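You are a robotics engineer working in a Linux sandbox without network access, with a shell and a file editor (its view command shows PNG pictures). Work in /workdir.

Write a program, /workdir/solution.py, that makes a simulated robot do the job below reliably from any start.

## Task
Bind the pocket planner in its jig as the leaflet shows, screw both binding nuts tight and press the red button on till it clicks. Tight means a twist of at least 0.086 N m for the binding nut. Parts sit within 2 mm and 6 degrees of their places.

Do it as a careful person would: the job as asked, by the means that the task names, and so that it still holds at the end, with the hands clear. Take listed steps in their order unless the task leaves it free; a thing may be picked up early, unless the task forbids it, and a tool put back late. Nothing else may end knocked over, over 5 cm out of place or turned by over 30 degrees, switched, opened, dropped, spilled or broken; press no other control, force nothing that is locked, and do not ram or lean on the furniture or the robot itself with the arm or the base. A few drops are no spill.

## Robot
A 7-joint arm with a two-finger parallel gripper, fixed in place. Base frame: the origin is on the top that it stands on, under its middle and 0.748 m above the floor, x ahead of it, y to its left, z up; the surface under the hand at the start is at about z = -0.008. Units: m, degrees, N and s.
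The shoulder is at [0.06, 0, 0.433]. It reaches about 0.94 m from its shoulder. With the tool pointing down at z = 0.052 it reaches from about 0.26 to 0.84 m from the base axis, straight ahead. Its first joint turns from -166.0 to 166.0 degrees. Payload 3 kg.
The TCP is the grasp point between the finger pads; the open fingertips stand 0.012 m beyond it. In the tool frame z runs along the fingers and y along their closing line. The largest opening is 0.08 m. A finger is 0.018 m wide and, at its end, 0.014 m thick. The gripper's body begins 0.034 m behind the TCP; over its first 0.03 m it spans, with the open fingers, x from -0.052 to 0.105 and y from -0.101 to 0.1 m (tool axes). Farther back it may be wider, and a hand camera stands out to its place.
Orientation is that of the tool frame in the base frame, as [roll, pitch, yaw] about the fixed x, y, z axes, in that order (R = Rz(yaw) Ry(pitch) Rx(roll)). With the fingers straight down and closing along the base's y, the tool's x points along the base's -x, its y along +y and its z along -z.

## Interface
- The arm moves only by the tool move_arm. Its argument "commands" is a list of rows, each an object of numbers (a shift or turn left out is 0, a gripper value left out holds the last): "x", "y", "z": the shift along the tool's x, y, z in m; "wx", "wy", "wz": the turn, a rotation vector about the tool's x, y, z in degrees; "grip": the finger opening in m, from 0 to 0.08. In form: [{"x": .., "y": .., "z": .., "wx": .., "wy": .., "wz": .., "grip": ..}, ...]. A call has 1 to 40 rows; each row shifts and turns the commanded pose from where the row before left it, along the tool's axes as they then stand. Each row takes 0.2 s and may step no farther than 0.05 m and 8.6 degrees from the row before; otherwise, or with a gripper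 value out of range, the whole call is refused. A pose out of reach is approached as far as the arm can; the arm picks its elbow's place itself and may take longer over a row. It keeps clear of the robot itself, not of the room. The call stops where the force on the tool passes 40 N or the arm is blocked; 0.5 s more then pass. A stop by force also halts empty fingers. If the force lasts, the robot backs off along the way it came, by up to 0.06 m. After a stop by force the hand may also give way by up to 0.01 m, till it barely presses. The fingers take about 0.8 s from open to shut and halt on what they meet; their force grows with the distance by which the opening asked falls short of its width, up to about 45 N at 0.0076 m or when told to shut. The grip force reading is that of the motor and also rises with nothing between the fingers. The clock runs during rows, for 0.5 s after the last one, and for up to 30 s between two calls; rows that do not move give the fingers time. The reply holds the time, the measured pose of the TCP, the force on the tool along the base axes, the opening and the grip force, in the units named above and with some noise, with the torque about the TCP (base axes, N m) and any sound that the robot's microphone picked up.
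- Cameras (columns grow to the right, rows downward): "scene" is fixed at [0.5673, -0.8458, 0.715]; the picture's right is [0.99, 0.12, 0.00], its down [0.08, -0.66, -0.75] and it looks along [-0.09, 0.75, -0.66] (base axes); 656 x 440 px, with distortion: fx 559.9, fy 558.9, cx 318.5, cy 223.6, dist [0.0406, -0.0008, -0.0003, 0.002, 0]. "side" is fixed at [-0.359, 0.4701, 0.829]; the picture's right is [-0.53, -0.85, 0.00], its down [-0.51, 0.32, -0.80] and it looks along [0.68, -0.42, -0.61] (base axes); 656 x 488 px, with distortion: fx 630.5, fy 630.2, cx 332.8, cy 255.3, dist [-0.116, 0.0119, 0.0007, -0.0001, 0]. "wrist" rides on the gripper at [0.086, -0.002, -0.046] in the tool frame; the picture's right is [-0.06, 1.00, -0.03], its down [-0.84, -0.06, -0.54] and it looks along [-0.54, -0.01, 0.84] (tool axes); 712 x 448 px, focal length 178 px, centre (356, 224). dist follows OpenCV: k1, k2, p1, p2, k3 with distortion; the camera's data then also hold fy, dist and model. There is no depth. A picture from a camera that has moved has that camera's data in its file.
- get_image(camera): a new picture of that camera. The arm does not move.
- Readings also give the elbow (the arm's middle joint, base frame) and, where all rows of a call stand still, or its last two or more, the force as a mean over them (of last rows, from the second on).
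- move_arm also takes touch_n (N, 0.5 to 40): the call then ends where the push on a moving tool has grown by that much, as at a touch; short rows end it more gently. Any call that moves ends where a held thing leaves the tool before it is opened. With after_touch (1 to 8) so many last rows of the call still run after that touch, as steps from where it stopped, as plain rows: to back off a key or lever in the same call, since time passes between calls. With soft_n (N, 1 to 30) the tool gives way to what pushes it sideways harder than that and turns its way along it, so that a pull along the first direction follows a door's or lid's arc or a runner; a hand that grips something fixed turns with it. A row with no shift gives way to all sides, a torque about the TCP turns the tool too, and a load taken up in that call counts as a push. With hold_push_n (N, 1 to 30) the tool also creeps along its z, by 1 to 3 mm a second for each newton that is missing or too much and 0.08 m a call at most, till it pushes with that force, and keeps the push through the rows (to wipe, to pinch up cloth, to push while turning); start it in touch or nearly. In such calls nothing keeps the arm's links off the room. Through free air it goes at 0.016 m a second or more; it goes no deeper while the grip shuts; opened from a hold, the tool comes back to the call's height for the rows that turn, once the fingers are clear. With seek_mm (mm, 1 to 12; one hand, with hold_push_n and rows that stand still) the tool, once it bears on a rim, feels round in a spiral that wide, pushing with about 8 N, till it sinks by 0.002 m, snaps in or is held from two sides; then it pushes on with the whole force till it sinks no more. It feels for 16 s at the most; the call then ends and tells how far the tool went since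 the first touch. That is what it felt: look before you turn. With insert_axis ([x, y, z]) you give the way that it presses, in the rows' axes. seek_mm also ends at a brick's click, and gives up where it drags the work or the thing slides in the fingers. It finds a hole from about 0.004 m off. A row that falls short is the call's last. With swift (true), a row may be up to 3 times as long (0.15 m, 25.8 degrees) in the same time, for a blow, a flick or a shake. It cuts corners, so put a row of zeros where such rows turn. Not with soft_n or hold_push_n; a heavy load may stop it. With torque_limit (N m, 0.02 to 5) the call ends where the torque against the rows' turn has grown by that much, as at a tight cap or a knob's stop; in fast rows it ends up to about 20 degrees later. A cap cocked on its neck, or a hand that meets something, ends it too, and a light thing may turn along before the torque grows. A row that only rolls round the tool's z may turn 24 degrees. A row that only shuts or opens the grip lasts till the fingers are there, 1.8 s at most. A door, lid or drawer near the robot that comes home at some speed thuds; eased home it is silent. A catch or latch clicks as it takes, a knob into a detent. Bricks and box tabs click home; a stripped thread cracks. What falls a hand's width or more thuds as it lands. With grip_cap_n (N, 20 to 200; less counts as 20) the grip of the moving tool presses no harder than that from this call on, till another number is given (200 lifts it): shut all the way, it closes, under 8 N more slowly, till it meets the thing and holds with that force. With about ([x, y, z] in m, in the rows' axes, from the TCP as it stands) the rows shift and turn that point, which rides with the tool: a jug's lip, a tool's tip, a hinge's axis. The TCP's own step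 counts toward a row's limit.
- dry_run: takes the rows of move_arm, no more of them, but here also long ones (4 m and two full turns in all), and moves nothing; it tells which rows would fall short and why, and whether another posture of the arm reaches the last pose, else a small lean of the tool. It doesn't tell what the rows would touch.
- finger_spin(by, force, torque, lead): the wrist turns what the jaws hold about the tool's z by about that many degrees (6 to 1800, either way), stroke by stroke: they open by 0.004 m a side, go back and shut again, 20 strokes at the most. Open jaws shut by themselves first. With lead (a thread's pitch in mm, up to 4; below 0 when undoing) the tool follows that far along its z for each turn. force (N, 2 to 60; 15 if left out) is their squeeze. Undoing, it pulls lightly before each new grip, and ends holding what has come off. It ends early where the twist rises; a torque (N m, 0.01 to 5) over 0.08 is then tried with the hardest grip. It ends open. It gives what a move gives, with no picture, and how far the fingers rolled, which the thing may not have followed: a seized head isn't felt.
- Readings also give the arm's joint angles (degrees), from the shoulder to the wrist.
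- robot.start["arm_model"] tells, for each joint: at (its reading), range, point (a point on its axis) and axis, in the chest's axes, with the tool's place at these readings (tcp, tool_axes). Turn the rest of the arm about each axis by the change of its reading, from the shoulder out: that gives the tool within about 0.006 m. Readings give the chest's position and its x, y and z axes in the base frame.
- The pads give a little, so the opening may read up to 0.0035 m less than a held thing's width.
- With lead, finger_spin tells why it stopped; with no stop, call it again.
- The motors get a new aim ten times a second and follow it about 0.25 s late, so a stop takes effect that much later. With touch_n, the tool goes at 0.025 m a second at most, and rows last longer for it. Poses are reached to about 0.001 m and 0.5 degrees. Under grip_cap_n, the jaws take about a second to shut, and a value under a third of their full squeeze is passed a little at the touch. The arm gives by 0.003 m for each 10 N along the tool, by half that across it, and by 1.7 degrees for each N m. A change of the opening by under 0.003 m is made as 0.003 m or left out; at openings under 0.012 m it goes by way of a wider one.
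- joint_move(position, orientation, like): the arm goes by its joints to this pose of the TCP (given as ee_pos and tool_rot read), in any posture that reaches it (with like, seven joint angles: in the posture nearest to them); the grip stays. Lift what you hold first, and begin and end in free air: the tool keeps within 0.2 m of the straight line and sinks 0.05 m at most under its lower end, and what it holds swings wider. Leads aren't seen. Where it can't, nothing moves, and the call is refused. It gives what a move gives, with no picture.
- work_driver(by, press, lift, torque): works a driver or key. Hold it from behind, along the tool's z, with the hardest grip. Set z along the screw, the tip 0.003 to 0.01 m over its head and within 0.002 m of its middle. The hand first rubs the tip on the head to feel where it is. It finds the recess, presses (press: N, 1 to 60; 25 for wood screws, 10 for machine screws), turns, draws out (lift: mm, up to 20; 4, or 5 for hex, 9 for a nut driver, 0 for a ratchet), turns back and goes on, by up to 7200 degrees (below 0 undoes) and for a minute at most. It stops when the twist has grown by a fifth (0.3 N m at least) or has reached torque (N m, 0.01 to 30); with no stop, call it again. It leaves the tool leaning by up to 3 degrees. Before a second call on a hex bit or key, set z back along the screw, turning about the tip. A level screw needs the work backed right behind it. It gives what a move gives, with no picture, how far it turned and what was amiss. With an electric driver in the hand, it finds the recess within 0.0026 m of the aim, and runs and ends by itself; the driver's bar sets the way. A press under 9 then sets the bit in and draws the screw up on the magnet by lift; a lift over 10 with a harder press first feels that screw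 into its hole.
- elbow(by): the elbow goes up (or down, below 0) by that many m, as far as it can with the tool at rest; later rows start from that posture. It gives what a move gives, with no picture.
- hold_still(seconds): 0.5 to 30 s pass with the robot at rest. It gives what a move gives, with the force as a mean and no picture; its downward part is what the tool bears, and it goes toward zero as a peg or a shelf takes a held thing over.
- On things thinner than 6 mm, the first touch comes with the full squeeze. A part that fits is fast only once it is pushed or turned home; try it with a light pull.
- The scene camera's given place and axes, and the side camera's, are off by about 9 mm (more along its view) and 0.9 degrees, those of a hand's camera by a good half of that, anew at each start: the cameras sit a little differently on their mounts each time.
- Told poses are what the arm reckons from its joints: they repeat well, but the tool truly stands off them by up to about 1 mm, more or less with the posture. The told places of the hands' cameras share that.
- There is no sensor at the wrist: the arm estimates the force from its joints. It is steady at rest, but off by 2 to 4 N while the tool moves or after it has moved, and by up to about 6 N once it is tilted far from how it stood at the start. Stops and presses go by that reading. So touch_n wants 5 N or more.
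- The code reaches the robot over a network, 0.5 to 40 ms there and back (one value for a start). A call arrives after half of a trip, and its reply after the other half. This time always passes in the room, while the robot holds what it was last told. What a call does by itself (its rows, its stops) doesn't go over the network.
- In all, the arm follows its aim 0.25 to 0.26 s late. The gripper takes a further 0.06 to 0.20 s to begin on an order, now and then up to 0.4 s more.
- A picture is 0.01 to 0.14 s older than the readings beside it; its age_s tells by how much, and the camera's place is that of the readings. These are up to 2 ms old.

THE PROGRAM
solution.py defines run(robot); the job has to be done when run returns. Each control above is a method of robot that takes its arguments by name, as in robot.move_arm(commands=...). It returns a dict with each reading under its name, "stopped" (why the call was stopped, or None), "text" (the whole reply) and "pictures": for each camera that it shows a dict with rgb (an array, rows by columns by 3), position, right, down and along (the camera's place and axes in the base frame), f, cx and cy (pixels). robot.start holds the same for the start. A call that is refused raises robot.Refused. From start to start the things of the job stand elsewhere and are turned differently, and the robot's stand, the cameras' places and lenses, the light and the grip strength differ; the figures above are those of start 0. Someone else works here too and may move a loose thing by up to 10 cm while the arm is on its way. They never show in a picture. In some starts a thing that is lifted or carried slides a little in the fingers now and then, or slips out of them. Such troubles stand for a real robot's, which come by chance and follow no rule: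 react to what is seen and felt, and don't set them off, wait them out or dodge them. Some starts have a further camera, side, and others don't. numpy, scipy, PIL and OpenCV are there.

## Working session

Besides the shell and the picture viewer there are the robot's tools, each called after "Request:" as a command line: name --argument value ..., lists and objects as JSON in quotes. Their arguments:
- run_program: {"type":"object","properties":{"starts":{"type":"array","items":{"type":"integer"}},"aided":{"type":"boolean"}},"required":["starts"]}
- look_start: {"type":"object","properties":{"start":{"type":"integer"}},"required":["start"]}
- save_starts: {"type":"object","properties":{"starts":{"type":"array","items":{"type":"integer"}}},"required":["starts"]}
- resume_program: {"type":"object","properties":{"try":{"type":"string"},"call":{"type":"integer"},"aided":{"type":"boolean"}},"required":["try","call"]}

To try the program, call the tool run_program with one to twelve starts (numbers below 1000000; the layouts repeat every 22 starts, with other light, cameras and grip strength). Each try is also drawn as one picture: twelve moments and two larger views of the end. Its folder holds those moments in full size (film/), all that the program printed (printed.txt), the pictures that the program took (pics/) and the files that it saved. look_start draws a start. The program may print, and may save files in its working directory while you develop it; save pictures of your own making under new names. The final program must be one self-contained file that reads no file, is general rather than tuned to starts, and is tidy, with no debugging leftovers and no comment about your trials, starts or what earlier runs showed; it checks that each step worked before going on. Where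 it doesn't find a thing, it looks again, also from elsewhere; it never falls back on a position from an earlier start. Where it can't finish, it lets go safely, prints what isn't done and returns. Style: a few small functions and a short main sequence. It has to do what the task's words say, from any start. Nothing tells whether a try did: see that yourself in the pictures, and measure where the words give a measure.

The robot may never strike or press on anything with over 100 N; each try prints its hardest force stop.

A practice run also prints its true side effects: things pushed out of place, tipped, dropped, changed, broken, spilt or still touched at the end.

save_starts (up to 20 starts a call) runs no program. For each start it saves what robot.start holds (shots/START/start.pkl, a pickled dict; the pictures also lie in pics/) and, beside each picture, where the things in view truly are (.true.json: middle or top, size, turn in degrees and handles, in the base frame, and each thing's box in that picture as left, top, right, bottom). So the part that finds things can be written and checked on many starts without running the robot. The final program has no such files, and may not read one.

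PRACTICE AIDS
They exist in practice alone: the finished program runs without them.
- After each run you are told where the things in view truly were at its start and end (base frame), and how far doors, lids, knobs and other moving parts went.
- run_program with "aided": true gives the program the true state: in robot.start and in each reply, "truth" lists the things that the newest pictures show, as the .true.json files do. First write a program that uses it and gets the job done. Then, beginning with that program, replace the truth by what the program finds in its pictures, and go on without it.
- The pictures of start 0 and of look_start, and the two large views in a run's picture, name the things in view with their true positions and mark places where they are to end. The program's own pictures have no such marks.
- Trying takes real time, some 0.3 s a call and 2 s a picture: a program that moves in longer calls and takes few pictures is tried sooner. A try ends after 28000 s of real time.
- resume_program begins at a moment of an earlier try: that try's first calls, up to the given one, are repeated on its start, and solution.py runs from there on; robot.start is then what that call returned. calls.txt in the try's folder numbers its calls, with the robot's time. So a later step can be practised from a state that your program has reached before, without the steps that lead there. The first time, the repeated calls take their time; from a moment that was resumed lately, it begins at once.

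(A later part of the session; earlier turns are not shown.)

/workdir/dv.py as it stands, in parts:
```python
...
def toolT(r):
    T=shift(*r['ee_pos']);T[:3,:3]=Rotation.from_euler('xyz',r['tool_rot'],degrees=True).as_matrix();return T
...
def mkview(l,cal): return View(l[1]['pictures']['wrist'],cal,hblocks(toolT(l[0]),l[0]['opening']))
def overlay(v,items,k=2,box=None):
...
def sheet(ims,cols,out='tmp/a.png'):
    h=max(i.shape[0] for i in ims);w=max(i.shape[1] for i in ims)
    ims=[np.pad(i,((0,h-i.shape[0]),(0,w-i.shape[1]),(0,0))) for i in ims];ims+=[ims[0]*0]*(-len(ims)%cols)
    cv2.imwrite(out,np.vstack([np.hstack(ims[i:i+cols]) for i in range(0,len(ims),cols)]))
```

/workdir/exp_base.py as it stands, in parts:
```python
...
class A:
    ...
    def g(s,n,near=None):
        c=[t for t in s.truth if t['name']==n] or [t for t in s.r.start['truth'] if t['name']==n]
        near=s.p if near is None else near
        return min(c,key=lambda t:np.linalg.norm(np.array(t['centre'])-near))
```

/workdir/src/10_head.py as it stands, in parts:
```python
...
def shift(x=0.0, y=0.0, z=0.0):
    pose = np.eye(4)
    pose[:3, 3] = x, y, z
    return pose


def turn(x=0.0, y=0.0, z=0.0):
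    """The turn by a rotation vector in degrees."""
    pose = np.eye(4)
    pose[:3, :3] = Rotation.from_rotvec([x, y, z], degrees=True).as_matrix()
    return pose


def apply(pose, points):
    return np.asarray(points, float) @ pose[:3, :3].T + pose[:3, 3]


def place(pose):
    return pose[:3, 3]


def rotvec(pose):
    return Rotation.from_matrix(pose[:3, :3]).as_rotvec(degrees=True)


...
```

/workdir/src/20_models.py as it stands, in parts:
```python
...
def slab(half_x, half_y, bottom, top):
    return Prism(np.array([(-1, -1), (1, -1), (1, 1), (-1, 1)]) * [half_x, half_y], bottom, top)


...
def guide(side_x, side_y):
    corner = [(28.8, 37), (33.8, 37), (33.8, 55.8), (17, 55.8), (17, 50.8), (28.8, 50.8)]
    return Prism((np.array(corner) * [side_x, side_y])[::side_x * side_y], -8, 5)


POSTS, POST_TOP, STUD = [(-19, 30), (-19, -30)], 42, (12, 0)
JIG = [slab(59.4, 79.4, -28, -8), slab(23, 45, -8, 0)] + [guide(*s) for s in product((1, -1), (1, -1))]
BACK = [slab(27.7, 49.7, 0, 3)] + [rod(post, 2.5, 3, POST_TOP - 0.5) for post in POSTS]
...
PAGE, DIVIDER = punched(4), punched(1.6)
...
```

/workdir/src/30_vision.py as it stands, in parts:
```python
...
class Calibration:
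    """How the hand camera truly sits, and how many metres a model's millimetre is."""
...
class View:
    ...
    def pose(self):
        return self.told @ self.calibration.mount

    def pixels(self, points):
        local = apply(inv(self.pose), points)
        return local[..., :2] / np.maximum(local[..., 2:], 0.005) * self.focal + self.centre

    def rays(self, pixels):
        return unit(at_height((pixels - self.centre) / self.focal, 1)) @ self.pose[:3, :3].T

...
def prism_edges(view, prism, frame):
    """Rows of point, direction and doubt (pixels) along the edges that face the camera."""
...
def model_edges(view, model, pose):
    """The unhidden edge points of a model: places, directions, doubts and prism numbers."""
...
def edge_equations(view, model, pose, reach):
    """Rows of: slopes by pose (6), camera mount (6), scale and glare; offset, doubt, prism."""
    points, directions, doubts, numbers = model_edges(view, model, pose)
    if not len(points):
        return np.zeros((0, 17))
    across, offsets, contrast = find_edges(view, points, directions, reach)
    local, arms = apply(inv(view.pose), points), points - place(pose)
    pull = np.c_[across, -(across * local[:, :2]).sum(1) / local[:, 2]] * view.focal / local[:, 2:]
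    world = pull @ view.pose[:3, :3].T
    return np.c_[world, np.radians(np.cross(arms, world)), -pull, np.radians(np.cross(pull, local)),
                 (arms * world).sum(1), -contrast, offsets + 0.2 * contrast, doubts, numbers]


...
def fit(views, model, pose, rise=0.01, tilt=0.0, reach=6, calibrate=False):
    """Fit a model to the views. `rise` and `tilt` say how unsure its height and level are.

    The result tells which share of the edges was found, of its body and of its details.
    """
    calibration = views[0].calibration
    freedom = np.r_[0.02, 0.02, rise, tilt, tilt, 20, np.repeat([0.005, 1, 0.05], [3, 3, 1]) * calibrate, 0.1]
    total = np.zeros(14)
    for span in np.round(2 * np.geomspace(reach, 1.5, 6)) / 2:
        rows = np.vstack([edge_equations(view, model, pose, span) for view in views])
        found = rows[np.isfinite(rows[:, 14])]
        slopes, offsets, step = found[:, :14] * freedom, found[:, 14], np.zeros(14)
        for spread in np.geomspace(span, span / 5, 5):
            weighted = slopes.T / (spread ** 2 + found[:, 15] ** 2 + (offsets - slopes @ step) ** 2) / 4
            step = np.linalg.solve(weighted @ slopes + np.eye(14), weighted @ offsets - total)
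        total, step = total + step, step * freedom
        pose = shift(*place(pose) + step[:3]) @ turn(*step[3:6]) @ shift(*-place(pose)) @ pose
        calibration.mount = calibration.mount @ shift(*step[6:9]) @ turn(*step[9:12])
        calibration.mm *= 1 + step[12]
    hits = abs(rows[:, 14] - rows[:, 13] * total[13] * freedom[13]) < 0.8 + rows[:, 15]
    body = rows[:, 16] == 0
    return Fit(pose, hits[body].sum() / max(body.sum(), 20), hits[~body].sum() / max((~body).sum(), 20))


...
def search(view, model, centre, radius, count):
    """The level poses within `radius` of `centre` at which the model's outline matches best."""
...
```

View /workdir/tmp/a.png

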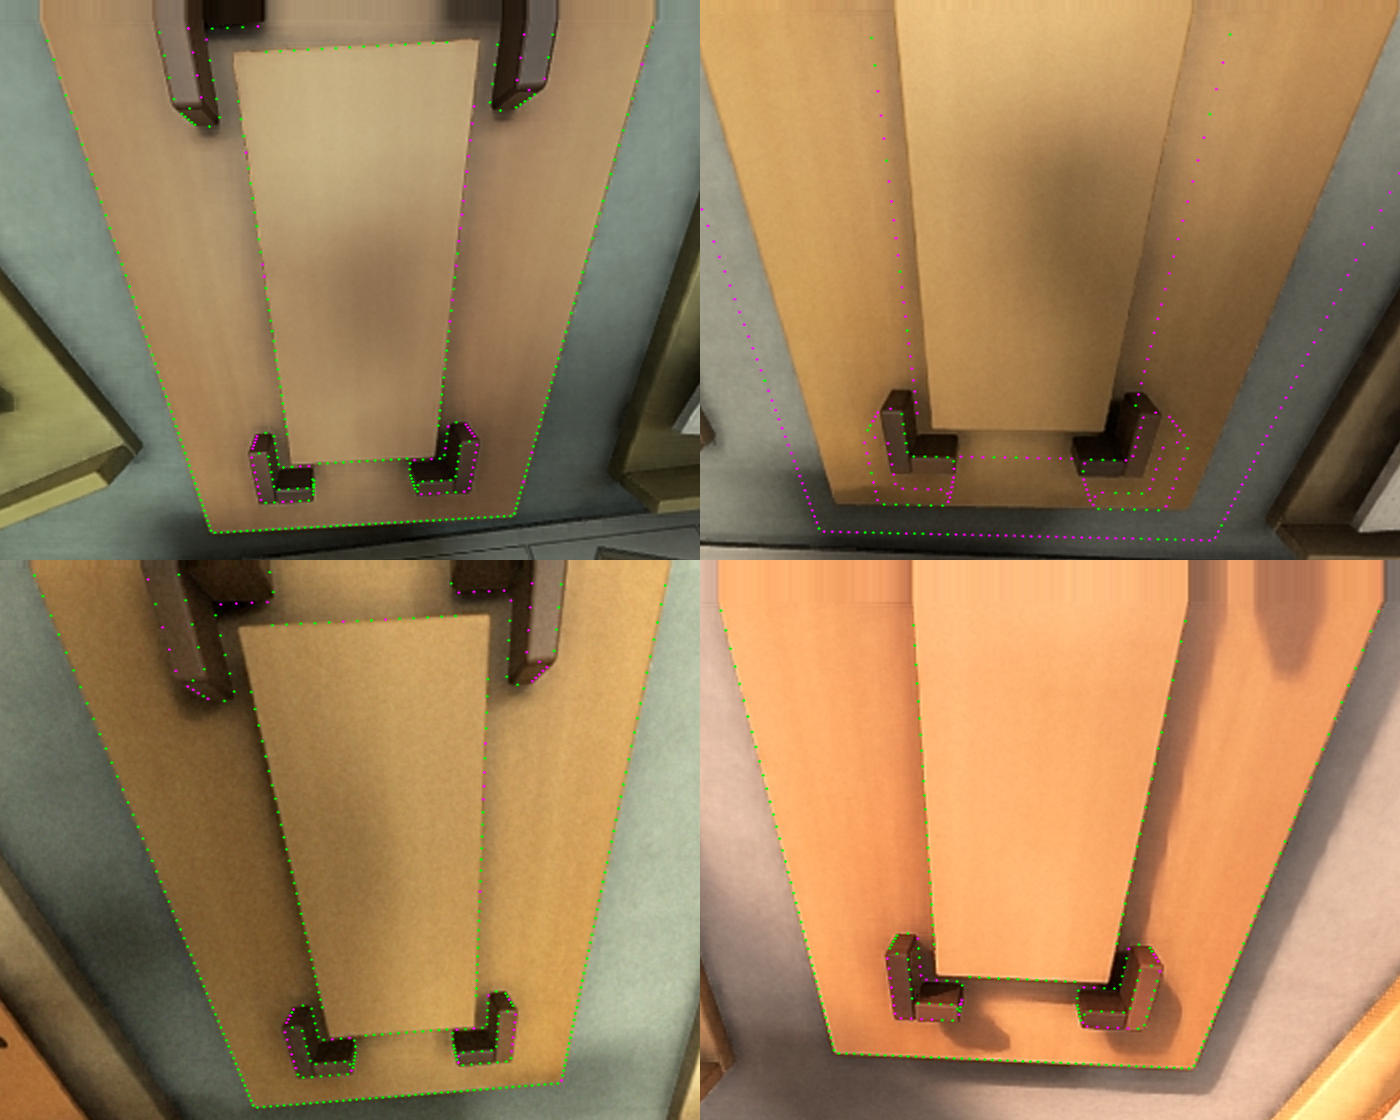

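```bash
cd /workdir && cat > t2.py <<'EOF'
from dv import *
import dv
from scipy.optimize import least_squares
out={}
for s in (0,4,6,9,13,17,19,20):
    L=pickle.load(open(f'runs/005_start{s}/log.pkl','rb'));cal=Calibration()
    vs=[mkview(l,cal) for l in L[:12]]
    tj=[t for t in L[6][1]['truth'] if 'jig' in t['name']][0]
    cal.mm=(tj['size'][0]+tj['size'][1])/280
    z=np.mean([tj['foot_top_z'][0]+28*cal.mm,tj['foot_top_z'][1]-5*cal.mm,tj['centre'][2]+11.5*cal.mm])
    P=shift(*tj['centre'][:2],z)@turn(z=tj['yaw']);mm0=cal.mm
    for k in (14,8,3): f=fit(vs[2:10],JIG,P,reach=k,calibrate=True,rise=0,tilt=1);P=f.pose
    print(s,place(f.pose)*1e3,'tilt',np.degrees(P[:2,2]),'mm %.4f %.4f'%(cal.mm*1e3,mm0*1e3),place(cal.mount)*1e3,rotvec(cal.mount),f.body.round(2),f.detail.round(2))
    G=[fit([v],JIG,f.pose,reach=3) for v in vs[2:10]]
    print('    sup',np.round([g.body for g in G],2))
    E=np.round([(place(g.pose)-place(f.pose))@toolT(L[4][0])[:3,:3]*1e3 for g in G],1).T
    G=[fit([v],JIG,f.pose,reach=3,tilt=3) for v in vs[2:10]]
    E2=np.round([np.degrees(g.pose[:3,2]@toolT(L[9][0])[:3,:2]) for g in G],1).T
    print('   ',E[0],E[1],E[2]);print('   tilt',E2[0],E2[1])
    out[s]=(cal.mount,cal.mm,P)
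pickle.dump(out,open('tmp/cal.pkl','wb'))
EOF
python t2.py
```

```text
0 [550.914 -26.421  19.254] tilt [-0.253  0.063] mm 0.9763 0.9786 [-4.987  0.081  2.432] [-0.108  0.324  0.215] 0.67 0.63
    sup [0.99 0.98 0.95 0.95 0.84 0.95 0.98 0.97]
    [-3.1 -1.5 -1.8 -0.1  0.1  0.   0.2 -0.4] [-1.4  0.9 -0.1 -0.   0.   0.3  0.2 -0.1] [ 1.8  0.7  0.8 -0.1  0.1  0.5  0.5 -0.3]
   tilt [-0.1  0.2 -0.1  0.2  0.3  0.1  0.1  0.2] [-0.4 -0.5 -0.4 -0.1  0.   0.2  0.2 -0.1]
4 [450.655 392.616  19.911] tilt [-0.116  0.08 ] mm 1.0329 1.0357 [-4.516  7.099 12.531] [ 0.175  0.175 -0.105] 0.74 0.61
    sup [0.99 0.88 0.97 0.98 0.93 0.92 0.92 0.97]
    [-1.6 -0.1 -1.1  0.2  0.1 -0.2  0.  -0.2] [-0.4 -0.1  0.2  0.1  0.1 -0.1  0.   0.2] [ 1.4 -0.1  0.7 -0.2 -0.2  0.   0.   0.1]
   tilt [ 0.3 -0.  -0.   0.2 -0.3  0.1  0.2  0.4] [-0.8 -0.7  0.5 -0.1  0.1  0.3  0.4  0.1]
6 [262.555 354.517  20.13 ] tilt [ 0.109 -0.065] mm 0.9698 0.9679 [-3.772 -1.497  7.509] [-0.247  0.195 -0.145] 0.72 0.76
    sup [0.99 0.81 0.99 0.97 0.98 0.97 0.99 0.98]
    [-0.6 -0.5 -0.5 -0.2  0.  -0.2  0.1 -0.1] [ 0.8 -0.3 -0.2  0.   0.1 -0.1 -0.1 -0.1] [ 0.4  0.   0.6  0.1  0.  -0.6  0.   0.3]
   tilt [ 0.5  0.6  0.1  0.  -0.3  0.1 -0.  -0.1] [-0.2  0.9  0.   0.   0.   0.2  0.   0.3]
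9 [362.803 383.082  22.72 ] tilt [ 0.061 -0.26 ] mm 0.9322 0.9321 [-0.63   3.987  3.648] [-0.268 -0.555 -0.05 ] 0.56 0.59
    sup [0.99 0.96 1.   0.98 0.99 0.99 0.99 1.  ]
    [-2.4 -1.1 -1.  -0.1  0.1  0.  -0.  -0.2] [-1.1  0.5 -0.  -0.2  0.2 -0.1  0.1 -0.1] [ 1.6  0.2  0.5  0.3  0.  -0.1  0.3 -0.1]
   tilt [0.7 0.3 0.1 0.3 0.1 0.  0.4 0.2] [-0.  -0.7 -0.3  0.1 -0.1  0.1  0.  -0.2]
13 [523.008 239.847  17.299] tilt [0.045 0.01 ] mm 0.9479 0.9536 [ 3.026 -5.529 -5.806] [ 0.094  0.492 -0.264] 0.35 0.44
    sup [0.99 0.96 0.99 0.92 0.95 0.88 0.77 1.  ]
    [-3.7 -1.7 -1.  -0.1 -0.1 -0.   0.1  0. ] [-1.2  1.  -0.1 -0.  -0.2  0.1  0.1 -0.1] [ 2.5  1.1  0.8  0.1  0.1  0.2 -0.1  0.3]
   tilt [ 0.1 -0.1 -0.5  0.2 -0.1 -0.1  0.2 -0. ] [-0.3 -0.2 -0.1 -0.  -0.2  0.   0.3  0.1]
17 [538.868 -50.438  21.377] tilt [ 0.081 -0.006] mm 0.9875 0.9893 [-1.077 -4.546  6.47 ] [0.386 0.12  0.077] 0.74 0.73
    sup [0.99 0.77 0.98 0.84 0.99 0.88 0.97 0.99]
    [-3.9 -1.6 -1.3  0.   0.1 -0.1 -0.2 -0.2] [-1.3  1.6  0.   0.1  0.1  0.  -0.1 -0.1] [ 2.3  1.2  0.9 -0.3 -0.1 -0.1 -0.4  0.2]
   tilt [-0.  -0.1 -0.4  0.3 -0.1 -0.1  0.1 -0.1] [-0.5 -1.3  0.1 -0.  -0.2 -0.   0.6 -0.2]
19 [386.922 377.914  25.043] tilt [0.002 0.07 ] mm 0.9839 0.9893 [0.605 4.934 1.498] [ 0.115 -0.117  0.067] 0.85 0.69
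    sup [0.98 0.92 0.95 0.96 0.95 0.94 0.99 0.96]
    [-2.5 -1.  -1.2 -0.   0.4 -0.1  0.  -0.3] [-1.1  0.4  0.3  0.1  0.1 -0.1  0.  -0. ] [ 1.7  0.2  0.8 -0.4 -0.   0.2 -0.1  0. ]
   tilt [ 0.1  0.4 -0.2  0.2  0.2  0.1  0.3  0.4] [-0.4 -1.1  0.1 -0.1  0.   0.2  0.3 -0.4]
20 [323.279 321.768  27.295] tilt [-0.122  0.149] mm 0.9792 0.9821 [-3.868 -0.748 10.43 ] [-0.145 -0.226  0.009] 0.67 0.55
    sup [0.99 0.9  0.99 0.95 1.   0.9  0.96 1.  ]
    [-3.9 -0.4 -1.8  0.1  0.2  0.3 -0.4 -0.2] [ 1.5 -0.2 -0.1  0.1 -0.1  0.1 -0.1 -0. ] [ 2.9  0.2  1.2  0.  -0.3 -0.2 -0.1  0.2]
   tilt [-0.5 -0.2 -0.   0.  -0.3  0.5 -0.1 -0. ] [ 1.6  0.8  0.3 -0.2 -0.1  0.3 -0.3  0. ]
```

```bash
cd /workdir && python - <<'EOF'
import re
s=open('src/30_vision.py').read()
s=s.replace("""        total, step = total + step, step * freedom
""","""        total[:13] += step[:13]
        step = step * freedom
""").replace("rows[:, 13] * total[13] * freedom[13]","rows[:, 13] * step[13]")
open('src/30_vision.py','w').write(s)
EOF
cat > t3.py <<'EOF'
from dv import *
from scipy.optimize import least_squares
C=pickle.load(open('tmp/cal.pkl','rb'));out={}
for s in (0,4,6,9,13,17,19,20):
    L=pickle.load(open(f'runs/005_start{s}/log.pkl','rb'));cal=Calibration()
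    vs=[mkview(l,cal) for l in L[:12]]
    sift=cv2.SIFT_create(contrastThreshold=0.02,enable_precise_upscale=True)
    F=[sift.detectAndCompute(cv2.cvtColor(v.rgb,cv2.COLOR_RGB2GRAY),1-v.hidden) for v in vs]
    def epi(a,b,ua,ub):
        da,db=a.rays(ua),b.rays(ub);t=place(b.pose)-place(a.pose)
        na,nb=np.cross(t,da),np.cross(t,db)
        return (na*db).sum(1)/np.sqrt((na**2).sum(1)+(nb**2).sum(1))*a.focal
    pairs=[]
    for i in range(12):
      for j in range(i):
        if s==6 and (i<4 or j in(1,2,3)): continue
        m=[a for a,b in cv2.BFMatcher().knnMatch(F[i][1],F[j][1],k=2) if a.distance<.7*b.distance and F[i][0][a.queryIdx].size<8]
        if len(m)<5: continue
        ua=np.array([F[i][0][a.queryIdx].pt for a in m]);ub=np.array([F[j][0][a.trainIdx].pt for a in m])
        k=(abs(epi(vs[i],vs[j],ua,ub))<12)
        if k.sum()>4: pairs.append((i,j,ua[k],ub[k]))
    f0=vs[0].focal
    def res(x):
        cal.mount=shift(*x[:3]/1e3)@turn(*x[3:6])
        for v in vs: v.focal=f0+(x[6] if len(x)>6 else 0);v.centre=np.array([355.5,223.5])+(x[7:9] if len(x)>6 else 0)
        return np.concatenate([epi(vs[i],vs[j],a,b) for i,j,a,b in pairs]+[x[:3]/6*.2])
    print(s,sum(len(p[2]) for p in pairs),'edge',place(C[s][0])*1e3,rotvec(C[s][0]))
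    for n in (9,6):
        x=np.zeros(n)
        for fs in (3,.3): r=least_squares(res,x,loss='cauchy',f_scale=fs);x=r.x
        print('         sift',r.x,np.median(abs(r.fun)).round(2))
    res(x);cal.mm=C[s][1];P=C[s][2]
    G=[fit([v],JIG,P,reach=8) for v in vs[2:10]]
    E=np.round([(place(g.pose)-place(P))@toolT(L[9][0])[:3,:3]*1e3 for g in G],1).T
    print('   ',E[0],E[1],E[2])
    out[s]=(cal.mount,cal.mm,G[-1].pose)
pickle.dump(out,open('tmp/cal2.pkl','wb'))
EOF
python t3.py
```

```text
0 489 edge [-4.987  0.081  2.432] [-0.108  0.324  0.215]
         sift [-5.131 -2.465  4.079 -0.076  0.151  0.246  0.098 -0.383 -0.797] 0.31
         sift [-4.904 -1.54   3.997 -0.188  0.206  0.243] 0.31
    [-0.6 -0.2  0.1 -0.4  0.4  0.5 -0.1 -0.2] [-1.6  0.5 -0.6  0.3  0.3 -0.  -0.1 -0.2] [3.7 3.4 2.5 2.  2.1 2.3 2.4 1.9]
4 587 edge [-4.516  7.099 12.531] [ 0.175  0.175 -0.105]
         sift [-4.027  6.37  11.719  0.108  0.153 -0.033  0.377  0.334 -0.33 ] 0.29
         sift [-4.134  6.798 11.402  0.088  0.092 -0.023] 0.31
    [-0.3 -0.5 -0.3 -0.6  0.4  0.6 -0.3  0.5] [-0.2  0.   0.1  0.4  0.7 -0.5 -0.7  0.5] [ 0.  -0.8 -0.7 -1.2 -1.1 -0.8 -0.8 -0.6]
6 252 edge [-3.772 -1.497  7.509] [-0.247  0.195 -0.145]
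         sift [-1.542 -2.064 10.554 -0.176  0.33  -0.315 -0.704  2.252  0.049] 0.38
         sift [-1.532  0.701  5.883 -0.106 -0.178  0.015] 0.48
    [-2.1 -1.  -1.4 -1.2  0.6  0.7 -0.4 -0.8] [ 0.7 -0.2 -0.2  0.5  1.2 -0.6 -1.3  1.3] [-0.1 -2.9 -0.9 -2.1 -2.4 -2.8 -2.5 -2.3]
9 327 edge [-0.63   3.987  3.648] [-0.268 -0.555 -0.05 ]
         sift [-0.567  1.363  4.655 -0.442 -0.595 -0.056  0.932  0.168 -0.645] 0.21
         sift [-0.418  2.476  5.12  -0.439 -0.65  -0.044] 0.22
    [-0.8 -0.8  0.1  0.1  0.1 -0.1  0.1 -0.3] [-1.   0.4 -0.3 -0.1  0.2 -0.2  0.1 -0. ] [2.9 2.7 1.2 1.9 1.6 1.5 2.  1.9]
13 408 edge [ 3.026 -5.529 -5.806] [ 0.094  0.492 -0.264]
         sift [ 2.987 -6.947 -6.346 -0.072  0.355 -0.229  0.96  -0.414 -0.285] 0.22
         sift [ 2.922 -5.803 -6.03  -0.023  0.389 -0.191] 0.23
    [-2.  -1.8 -0.3 -0.1  0.4  0.2 -0.4  0. ] [-1.5  0.3 -0.7  0.4  0.  -0.4  0.1 -0.3] [ 2.1  1.6 -0.7 -0.5 -0.5 -0.5 -0.6 -0.1]
17 1109 edge [-1.077 -4.546  6.47 ] [0.386 0.12  0.077]
         sift [-0.769 -4.683  7.429  0.191  0.106  0.148 -0.569  0.538  0.757] 0.19
         sift [-0.875 -5.797  7.37   0.245  0.052  0.169] 0.2
    [-1.6 -0.9 -0.  -0.2  0.4 -0.  -0.6  0.1] [-1.4  1.3 -0.2  0.4  0.3 -0.3 -0.3  0.1] [3.9 2.8 1.6 0.8 1.  1.1 0.7 1.5]
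19 1290 edge [0.605 4.934 1.498] [ 0.115 -0.117  0.067]
         sift [ 1.02   4.298  2.082  0.15  -0.196  0.154 -0.335  0.046 -0.445] 0.19
         sift [ 0.904  4.525  1.683  0.086 -0.174  0.143] 0.19
    [-1.  -0.9 -0.3 -0.5  0.4  0.2 -0.  -0.1] [-1.1  0.4  0.2  0.1  0.3 -0.1 -0.3  0.2] [ 2.4  1.1  1.1 -0.1  0.2  0.5  0.2  0.5]
20 387 edge [-3.868 -0.748 10.43 ] [-0.145 -0.226  0.009]
         sift [-4.532 -0.681 10.261 -0.101 -0.288 -0.008 -0.121 -0.699 -0.645] 0.36
         sift [-4.212 -0.387  9.678 -0.235 -0.175 -0.019] 0.38
    [-2.6 -1.  -1.3  0.3 -0.   0.  -0.3 -0.2] [ 1.2 -0.2 -0.2 -0.  -0.3  0.1  0.2 -0.3] [ 2.6 -0.4  0.1 -1.1 -1.3 -1.3 -1.1 -0.7]
```

```bash
cd /workdir && cat > t4.py <<'EOF'
from dv import *
C=pickle.load(open('tmp/cal.pkl','rb'))
ims=[]
for s,i in ((0,9),(9,9),(19,9),(4,10),(20,10),(9,11)):
    L=pickle.load(open(f'runs/005_start{s}/log.pkl','rb'));cal=Calibration();cal.mount,cal.mm,P=C[s]
    v=mkview(L[i],cal);f=fit([v],JIG,P,reach=5,tilt=.3)
    cs=v.pixels(apply(f.pose,np.array([(x,y,-4) for x in(-42,42) for y in(-60,60)])*cal.mm))
    cs=[c for c in cs if 50<c[0]<660 and 30<c[1]<400];c=min(cs,key=lambda c:c[1])
    k=5;im=overlay(v,[(JIG,f.pose)],k)
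    ims.append(cv2.getRectSubPix(im,(520,520),tuple(np.round(c*k)+.5)))
sheet(ims,3)
EOF
python t4.py
```

```text
(no output)
```

View /workdir/tmp/a.png

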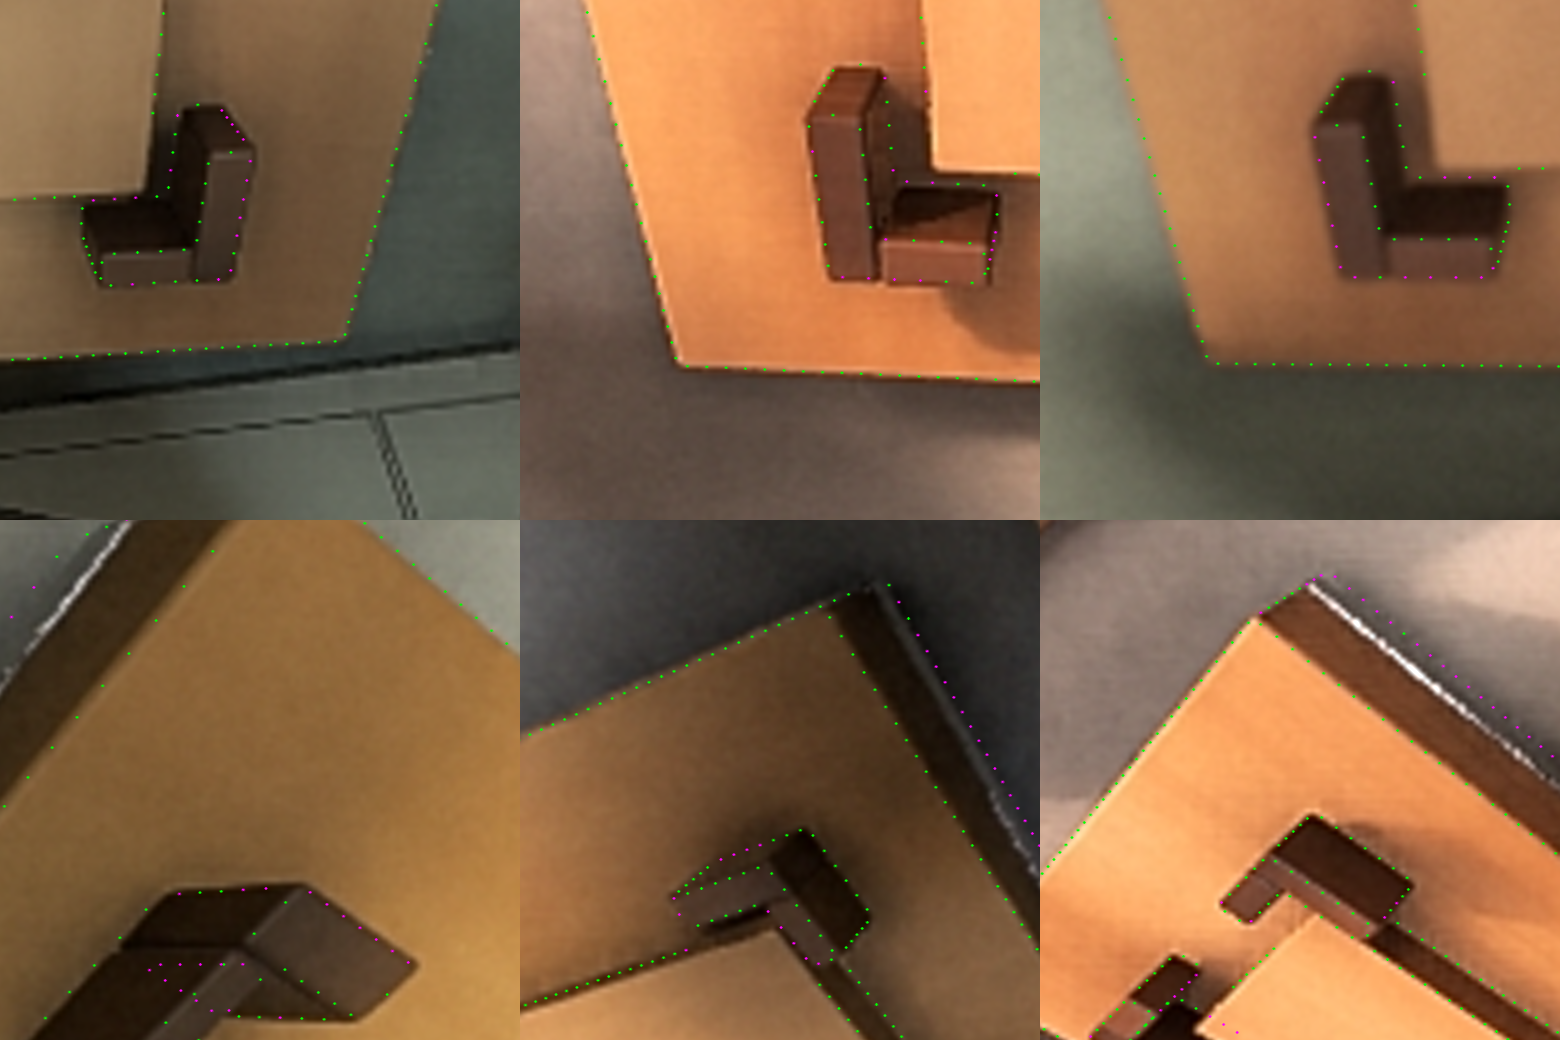

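```bash
cd /workdir && cat > mfit.py <<'EOF'
"""fit model dimensions over many views (offline)"""
from dv import *
def mfit(make,g,names,cases,free_pose,iters=5,fixed=()):
    g=np.array(g,float)
    for it in range(iters):
        A=np.eye(len(g))*1e-1;b=np.zeros(len(g));rs=[];gl=[]
        for c in cases:
            vs,P=c[0],c[1];M=make(g)
            c[1]=P=fit(vs,M,P,reach=2,**free_pose).pose
            R=[];G=[]
            for v in vs:
                rows=edge_equations(v,M,P,1.5);pts,dr,db,nu=model_edges(v,M,P)
                if not len(pts): continue
                J=np.zeros((len(pts),len(g)));frame=P@np.diag([v.calibration.mm]*3+[1]);loc=apply(inv(frame),pts)
                for k in range(len(g)):
                    h=g.copy();h[k]+=1e-4;M2=make(h);d=np.zeros_like(loc)
                    for n in range(len(M)):
                        m=nu==n
                        if not m.any(): continue
                        e1=prism_edges(v,M[n],frame)[:,:3];e2=prism_edges(v,M2[n],frame)[:,:3]
                        if e1.shape!=e2.shape: continue
                        i=norm(loc[m][:,None]-e1,axis=2).argmin(1);d[m]=np.clip((e2-e1)[i]/1e-4,-2,2)
                    J[:,k]=(rows[:,:3]*(d@frame[:3,:3].T)).sum(1)*(names[k] not in fixed)
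                ok=np.isfinite(rows[:,14]);R.append(rows[ok]);G.append(J[ok])
            R=np.vstack(R);G=np.vstack(G)
            cols=[0,1,5,13]+([2] if free_pose.get('rise',1) else [])+([3,4] if free_pose.get('tilt') else [])+(list(range(6,13)) if free_pose.get('calibrate') else [])
            w=1/np.sqrt(.4**2+R[:,15]**2+R[:,14]**2);N=R[:,cols]*w[:,None];Y=np.c_[G,R[:,14]]*w[:,None]
            co=np.linalg.lstsq(N,Y,rcond=None)[0];Y=Y-N@co;gl.append(co[3,-1])
            A+=Y[:,:-1].T@Y[:,:-1];b+=Y[:,:-1].T@Y[:,-1];rs.append(np.median(abs(Y[:,-1]/w)))
        g+=np.linalg.solve(A,b)
        print({n:round(float(x),2) for n,x in zip(names,g)},np.mean(rs).round(3))
    print('glare',np.round(gl,2))
    return g
EOF
cat > t5.py <<'EOF'
from mfit import *
C=pickle.load(open('tmp/cal.pkl','rb'));cases=[]
for s in C:
    L=pickle.load(open(f'runs/005_start{s}/log.pkl','rb'));cal=Calibration();cal.mount,cal.mm,P=C[s]
    cases.append([[mkview(L[i],cal) for i in range(2,12) if not(s==6 and i<4)],P,s])
names='bx by bz0 bz1 ex ey gx gy gt lx ly gz'.split()
def make(g):
    bx,by,bz0,bz1,ex,ey,gx,gy,gt,lx,ly,gz=g
    c=np.array([(gx,ly),(gx+gt,ly),(gx+gt,gy+gt),(lx,gy+gt),(lx,gy),(gx,gy)])
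    return [slab(bx,by,bz0,bz1),slab(ex,ey,bz1,0)]+[Prism((c*s)[::s[0]*s[1]],bz1,gz) for s in product((1,-1),(1,-1))]
g=mfit(make,[59.41,79.61,-26.5,-8,23.01,45.01,28.8,50.8,5.3,17,37,5],names,cases,dict(rise=0,tilt=1,calibrate=True),6,fixed=['by'])
for vs,P,s in cases:
    cal=vs[0].calibration;G=[fit([v],make(g),P,reach=3) for v in vs]
    E=np.round([(place(h.pose)-place(P))*1e3 for h in G],1).T
    print(s,'%.4f'%(cal.mm*1e3),place(cal.mount)*1e3,rotvec(cal.mount),np.degrees(P[:2,2]));print('  ',E[0],E[1],E[2]);C[s]=(cal.mount,cal.mm,P)
pickle.dump(C,open('tmp/cal3.pkl','wb'))
EOF
time python t5.py
```

```text
{'bx': 59.48, 'by': 79.61, 'bz0': -25.96, 'bz1': -8.09, 'ex': 22.77, 'ey': 44.79, 'gx': 28.86, 'gy': 50.84, 'gt': 5.4, 'lx': 16.93, 'ly': 36.97, 'gz': 5.11} 0.304
{'bx': 59.51, 'by': 79.61, 'bz0': -25.74, 'bz1': -8.14, 'ex': 22.71, 'ey': 44.73, 'gx': 28.88, 'gy': 50.86, 'gt': 5.45, 'lx': 16.9, 'ly': 36.95, 'gz': 5.0} 0.246
{'bx': 59.52, 'by': 79.61, 'bz0': -25.59, 'bz1': -8.15, 'ex': 22.7, 'ey': 44.72, 'gx': 28.89, 'gy': 50.88, 'gt': 5.47, 'lx': 16.89, 'ly': 36.94, 'gz': 4.97} 0.239
{'bx': 59.53, 'by': 79.61, 'bz0': -25.47, 'bz1': -8.15, 'ex': 22.7, 'ey': 44.71, 'gx': 28.9, 'gy': 50.88, 'gt': 5.48, 'lx': 16.88, 'ly': 36.94, 'gz': 4.96} 0.239
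{'bx': 59.54, 'by': 79.61, 'bz0': -25.36, 'bz1': -8.15, 'ex': 22.7, 'ey': 44.71, 'gx': 28.9, 'gy': 50.89, 'gt': 5.48, 'lx': 16.88, 'ly': 36.94, 'gz': 4.96} 0.238
{'bx': 59.54, 'by': 79.61, 'bz0': -25.28, 'bz1': -8.15, 'ex': 22.7, 'ey': 44.71, 'gx': 28.91, 'gy': 50.89, 'gt': 5.48, 'lx': 16.88, 'ly': 36.95, 'gz': 4.95} 0.24
glare [-0.13 -0.15 -0.12 -0.11 -0.14 -0.08 -0.11 -0.18]
0 0.9789 [-4.872 -0.011  1.953] [-0.123  0.285  0.19 ] [-0.187 -0.035]
   [ 2.3  0.   1.  -0.  -0.  -0.4 -0.4  0.1 -0.3  0.2] [ 0.2  1.1  0.8 -0.  -0.   0.2 -0.  -0.  -0.6  0.2] [-2.5 -0.9 -1.7 -0.1 -0.2 -0.5 -0.5  0.4  0.5  0. ]
4 1.0358 [-4.511  6.956 12.069] [0.106 0.14  0.002] [-0.021 -0.013]
   [ 0.8 -0.1 -0.1  0.   0.1  0.2 -0.1 -0.2  0.1  0.3] [ 1.1  1.   1.1 -0.1 -0.   0.  -0.   0.2 -0.5  0.2] [-1.9  0.1 -1.2  0.2  0.2 -0.  -0.1 -0.3  0.3 -0.4]
6 0.9696 [-3.808 -1.474  7.482] [-0.238  0.214 -0.163] [ 0.106 -0.016]
   [ 0.2  0.3 -0.   0.3 -0.  -0.1  0.1  2.8] [-0.1 -0.   0.1  0.  -0.1 -0.  -0.  -1. ] [-0.7 -0.3 -0.2  0.4 -0.   0.   0.  -2.3]
9 0.9325 [-0.55  3.79  3.48] [-0.318 -0.574 -0.066] [ 0.004 -0.183]
   [ 0.5  0.7 -0.1  0.3 -0.2  0.1 -0.1  0.  -0.   0.2] [ 1.5  0.7  0.5 -0.1 -0.1 -0.  -0.3  0.2  0.1  0. ] [-1.8  0.9 -0.4 -0.4  0.   0.1 -0.4 -0.  -0.  -0.2]
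13 0.9496 [ 3.343 -5.889 -6.159] [ 0.008  0.393 -0.275] [0.031 0.031]
   [ 1.4 -0.4  0.3  0.1  0.  -0.  -0.2  0.1  0.   0.5] [ 2.   0.9  0.5 -0.   0.  -0.1 -0.  -0.  -0.2  0.1] [-2.8 -1.2 -0.5 -0.1  0.  -0.1 -0.  -0.3  0.2 -0.5]
17 0.9900 [-0.848 -4.677  6.04 ] [0.366 0.061 0.092] [ 0.03 -0.02]
   [ 2.8 -0.1  0.7  0.1  0.   0.1  0.3 -0.1 -0.4  0.7] [ 0.   1.9  0.3  0.1  0.   0.1  0.  -0.  -0.3 -0.3] [-3.4 -1.9 -1.4  0.2 -0.  -0.1  0.3 -0.1  0.2 -0.4]
19 0.9879 [0.852 4.978 0.751] [ 0.121 -0.189  0.107] [-0.006  0.055]
   [ 1.8 -0.4 -0.   0.  -0.  -0.1  0.  -0.  -0.1  0.1] [ 1.5  1.2  1.   0.2 -0.1  0.2 -0.   0.   0.  -0.1] [-2.7 -0.6 -1.6  0.3  0.  -0.3  0.1  0.  -0.1 -0.1]
20 0.9814 [-4.042 -0.956  9.967] [-0.204 -0.176  0.058] [-0.088  0.17 ]
   [ 2.   0.2  1.  -0.1  0.1 -0.1  0.3 -0.   0.1  0. ] [ 1.3 -0.5 -0.   0.2 -0.   0.   0.  -0.1  0.2  0. ] [-3.3 -0.6 -1.5  0.2  0.2  0.2 -0.1 -0.1 -0.   0. ]
real	0m32.905s
user	0m37.625s
sys	0m0.336s
```

```bash
cd /workdir && python - <<'EOF'
s=open('src/20_models.py').read()
s=s.replace("[(28.8, 37), (33.8, 37), (33.8, 55.8), (17, 55.8), (17, 50.8), (28.8, 50.8)]","[(28.9, 37), (34.4, 37), (34.4, 56.4), (17, 56.4), (17, 50.9), (28.9, 50.9)]")
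s=s.replace("slab(59.4, 79.4, -28, -8), slab(23, 45, -8, 0)","slab(59.55, 79.6, -25.3, -8.15), slab(22.7, 44.7, -8, 0)")
open('src/20_models.py','w').write(s)
s=open('src/30_vision.py').read()
s=s.replace("offsets + 0.2 * contrast","offsets + 0.1 * contrast")
open('src/30_vision.py','w').write(s)
EOF
cat > t6.py <<'EOF'
from dv import *
C=pickle.load(open('tmp/cal3.pkl','rb'));ims=[]
for s in C:
    L=pickle.load(open(f'runs/005_start{s}/log.pkl','rb'));cal=Calibration();cal.mount,cal.mm,P=C[s]
    for i in (0,4):
        v=mkview(L[i],cal);T=[t for t in L[i][1]['truth'] if t['size'][1]>.05 and 'jig' not in t['name']]
        t0=time.time();c=search(v,PAGE,place(P)-[0,0,.012],.42,30);t1=time.time()
        F=[fit([v],PAGE,p,rise=.003,tilt=3,reach=3) for p in c]
        o=[];seen=set()
        for f in F:
            d=[norm(place(f.pose)[:2]-t['centre'][:2]) for t in T];k=int(np.argmin(d))
            hit=d[k]<.012;o.append((T[k]['name'][:2] if hit else '')+'%d'%(f.body*100));seen|={k} if hit else set()
        print(s,i,'%.1f %.1f'%(t1-t0,time.time()-t1),' '.join(o),'MISS',[(T[k]['name'],T[k]['tilt']) for k in range(len(T)) if k not in seen])
        if i==0: ims.append(overlay(v,[(PAGE,f.pose) for f in F if f.body>.75],2,(700,700)))
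sheet([ims[i] for i in (0,1,3,5)],2)
EOF
time python t6.py
```

```text
0 0 1.4 0.3 pa98 pa97 pa95 pa99 pa98 fr97 pu93 ba92 pi94 gr96 ye92 or91 77 72 63 84 84 61 64 63 48 62 69 60 68 62 ye73 63 67 56 MISS []
0 4 1.3 0.3 pa100 pa100 pa90 pa100 fr96 pu94 pi95 ye98 or99 pa99 gr98 ba85 77 54 or70 61 pa72 63 50 62 70 54 57 51 45 43 70 65 61 62 MISS []
4 0 1.4 0.3 pa98 pa97 pa96 pa96 fr94 ba94 pa89 pi95 pu88 gr90 ye93 or91 72 80 53 pi78 78 76 68 71 71 pu70 68 72 63 76 68 58 70 68 MISS []
4 4 1.3 0.3 pa99 pa99 pa99 pa100 pu95 ba90 gr95 or96 ye98 83 55 65 73 pa100 64 pa78 pi98 75 61 pu67 68 68 65 65 60 67 63 64 62 62 MISS [('front cover', 0)]
6 0 1.5 0.3 pa95 fr87 pa97 pa95 pa97 pa93 pu90 pi92 gr83 ba88 ye93 or81 66 67 57 53 52 pi75 72 56 78 58 64 50 71 56 43 61 62 51 MISS []
6 4 1.4 0.3 pa99 pa98 pa99 ba85 ye96 pa88 pu85 67 ye75 68 61 40 gr63 gr56 75 77 66 pi93 55 gr59 51 pi80 50 59 67 56 57 60 54 pa100 MISS [('orange divider', 0), ('front cover', 0)]
9 0 1.5 0.3 pa97 pa99 fr96 ba97 pa97 pa96 pa93 pu90 pi91 gr85 ye93 ye93 or89 80 77 74 80 79 68 69 68 69 68 72 pa70 pi73 55 47 60 51 MISS []
9 4 1.4 0.3 pa100 fr97 pa100 ba94 pu97 pi93 or97 ye95 pi69 80 ye70 pu68 74 72 73 64 61 78 or66 66 67 pa77 77 gr89 66 54 59 63 61 57 MISS [('page block', 0), ('page block', 0), ('page block', 0)]
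13 0 1.5 0.3 pa98 pa100 pa99 pa97 fr91 pa95 ye95 pu90 gr93 pi95 ba74 79 83 82 pi77 78 68 81 or72 84 72 ye83 41 64 54 51 66 pu71 48 51 MISS []
13 4 1.4 0.3 pa99 pa99 pa100 pa99 fr97 ba96 gr95 pu94 pi94 ye97 or94 77 pa96 pi72 81 ye82 73 72 pa78 73 or67 83 62 71 59 63 63 67 71 61 MISS []
17 0 1.4 0.3 pa97 pa96 fr93 pa97 pa96 pa95 ba93 pi92 pu88 gr82 ye93 66 or88 68 68 57 78 55 pi75 or68 61 46 61 56 ye65 68 75 58 54 54 MISS []
17 4 1.4 0.3 pa99 pa99 pa100 pa99 pa99 fr96 pi95 pu92 ba95 or95 gr94 51 68 pi73 68 ye98 or72 49 58 49 50 75 40 43 61 54 58 43 40 52 MISS []
19 0 1.3 0.3 pa96 pa96 pa95 fr93 ba94 pa95 pi93 pu90 gr86 ye92 or89 78 pi76 81 72 59 77 63 pa66 gr69 77 72 58 46 56 61 32 56 53 73 MISS []
19 4 1.4 0.3 pa99 pa100 ba92 pa97 fr96 pa99 pi95 ye95 or94 pu95 pi73 pa73 60 72 60 ye68 60 pa61 pa100 64 51 63 58 42 40 56 53 48 47 55 MISS [('green divider', 0)]
20 0 1.3 0.3 pa98 pa98 fr96 pa95 pa98 pa96 pu90 pi92 ba81 gr83 ye91 or92 77 71 77 pi76 gr72 72 63 57 45 60 60 58 44 69 59 57 55 57 MISS []
20 4 1.4 0.3 pa100 pa100 pa100 pa100 fr95 pu95 pi91 gr94 ba88 pa100 72 or93 pi68 gr72 54 ye100 pu70 64 74 63 or72 74 71 40 51 44 52 68 62 64 MISS []
real	0m27.897s
user	0m26.251s
sys	0m1.454s
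```

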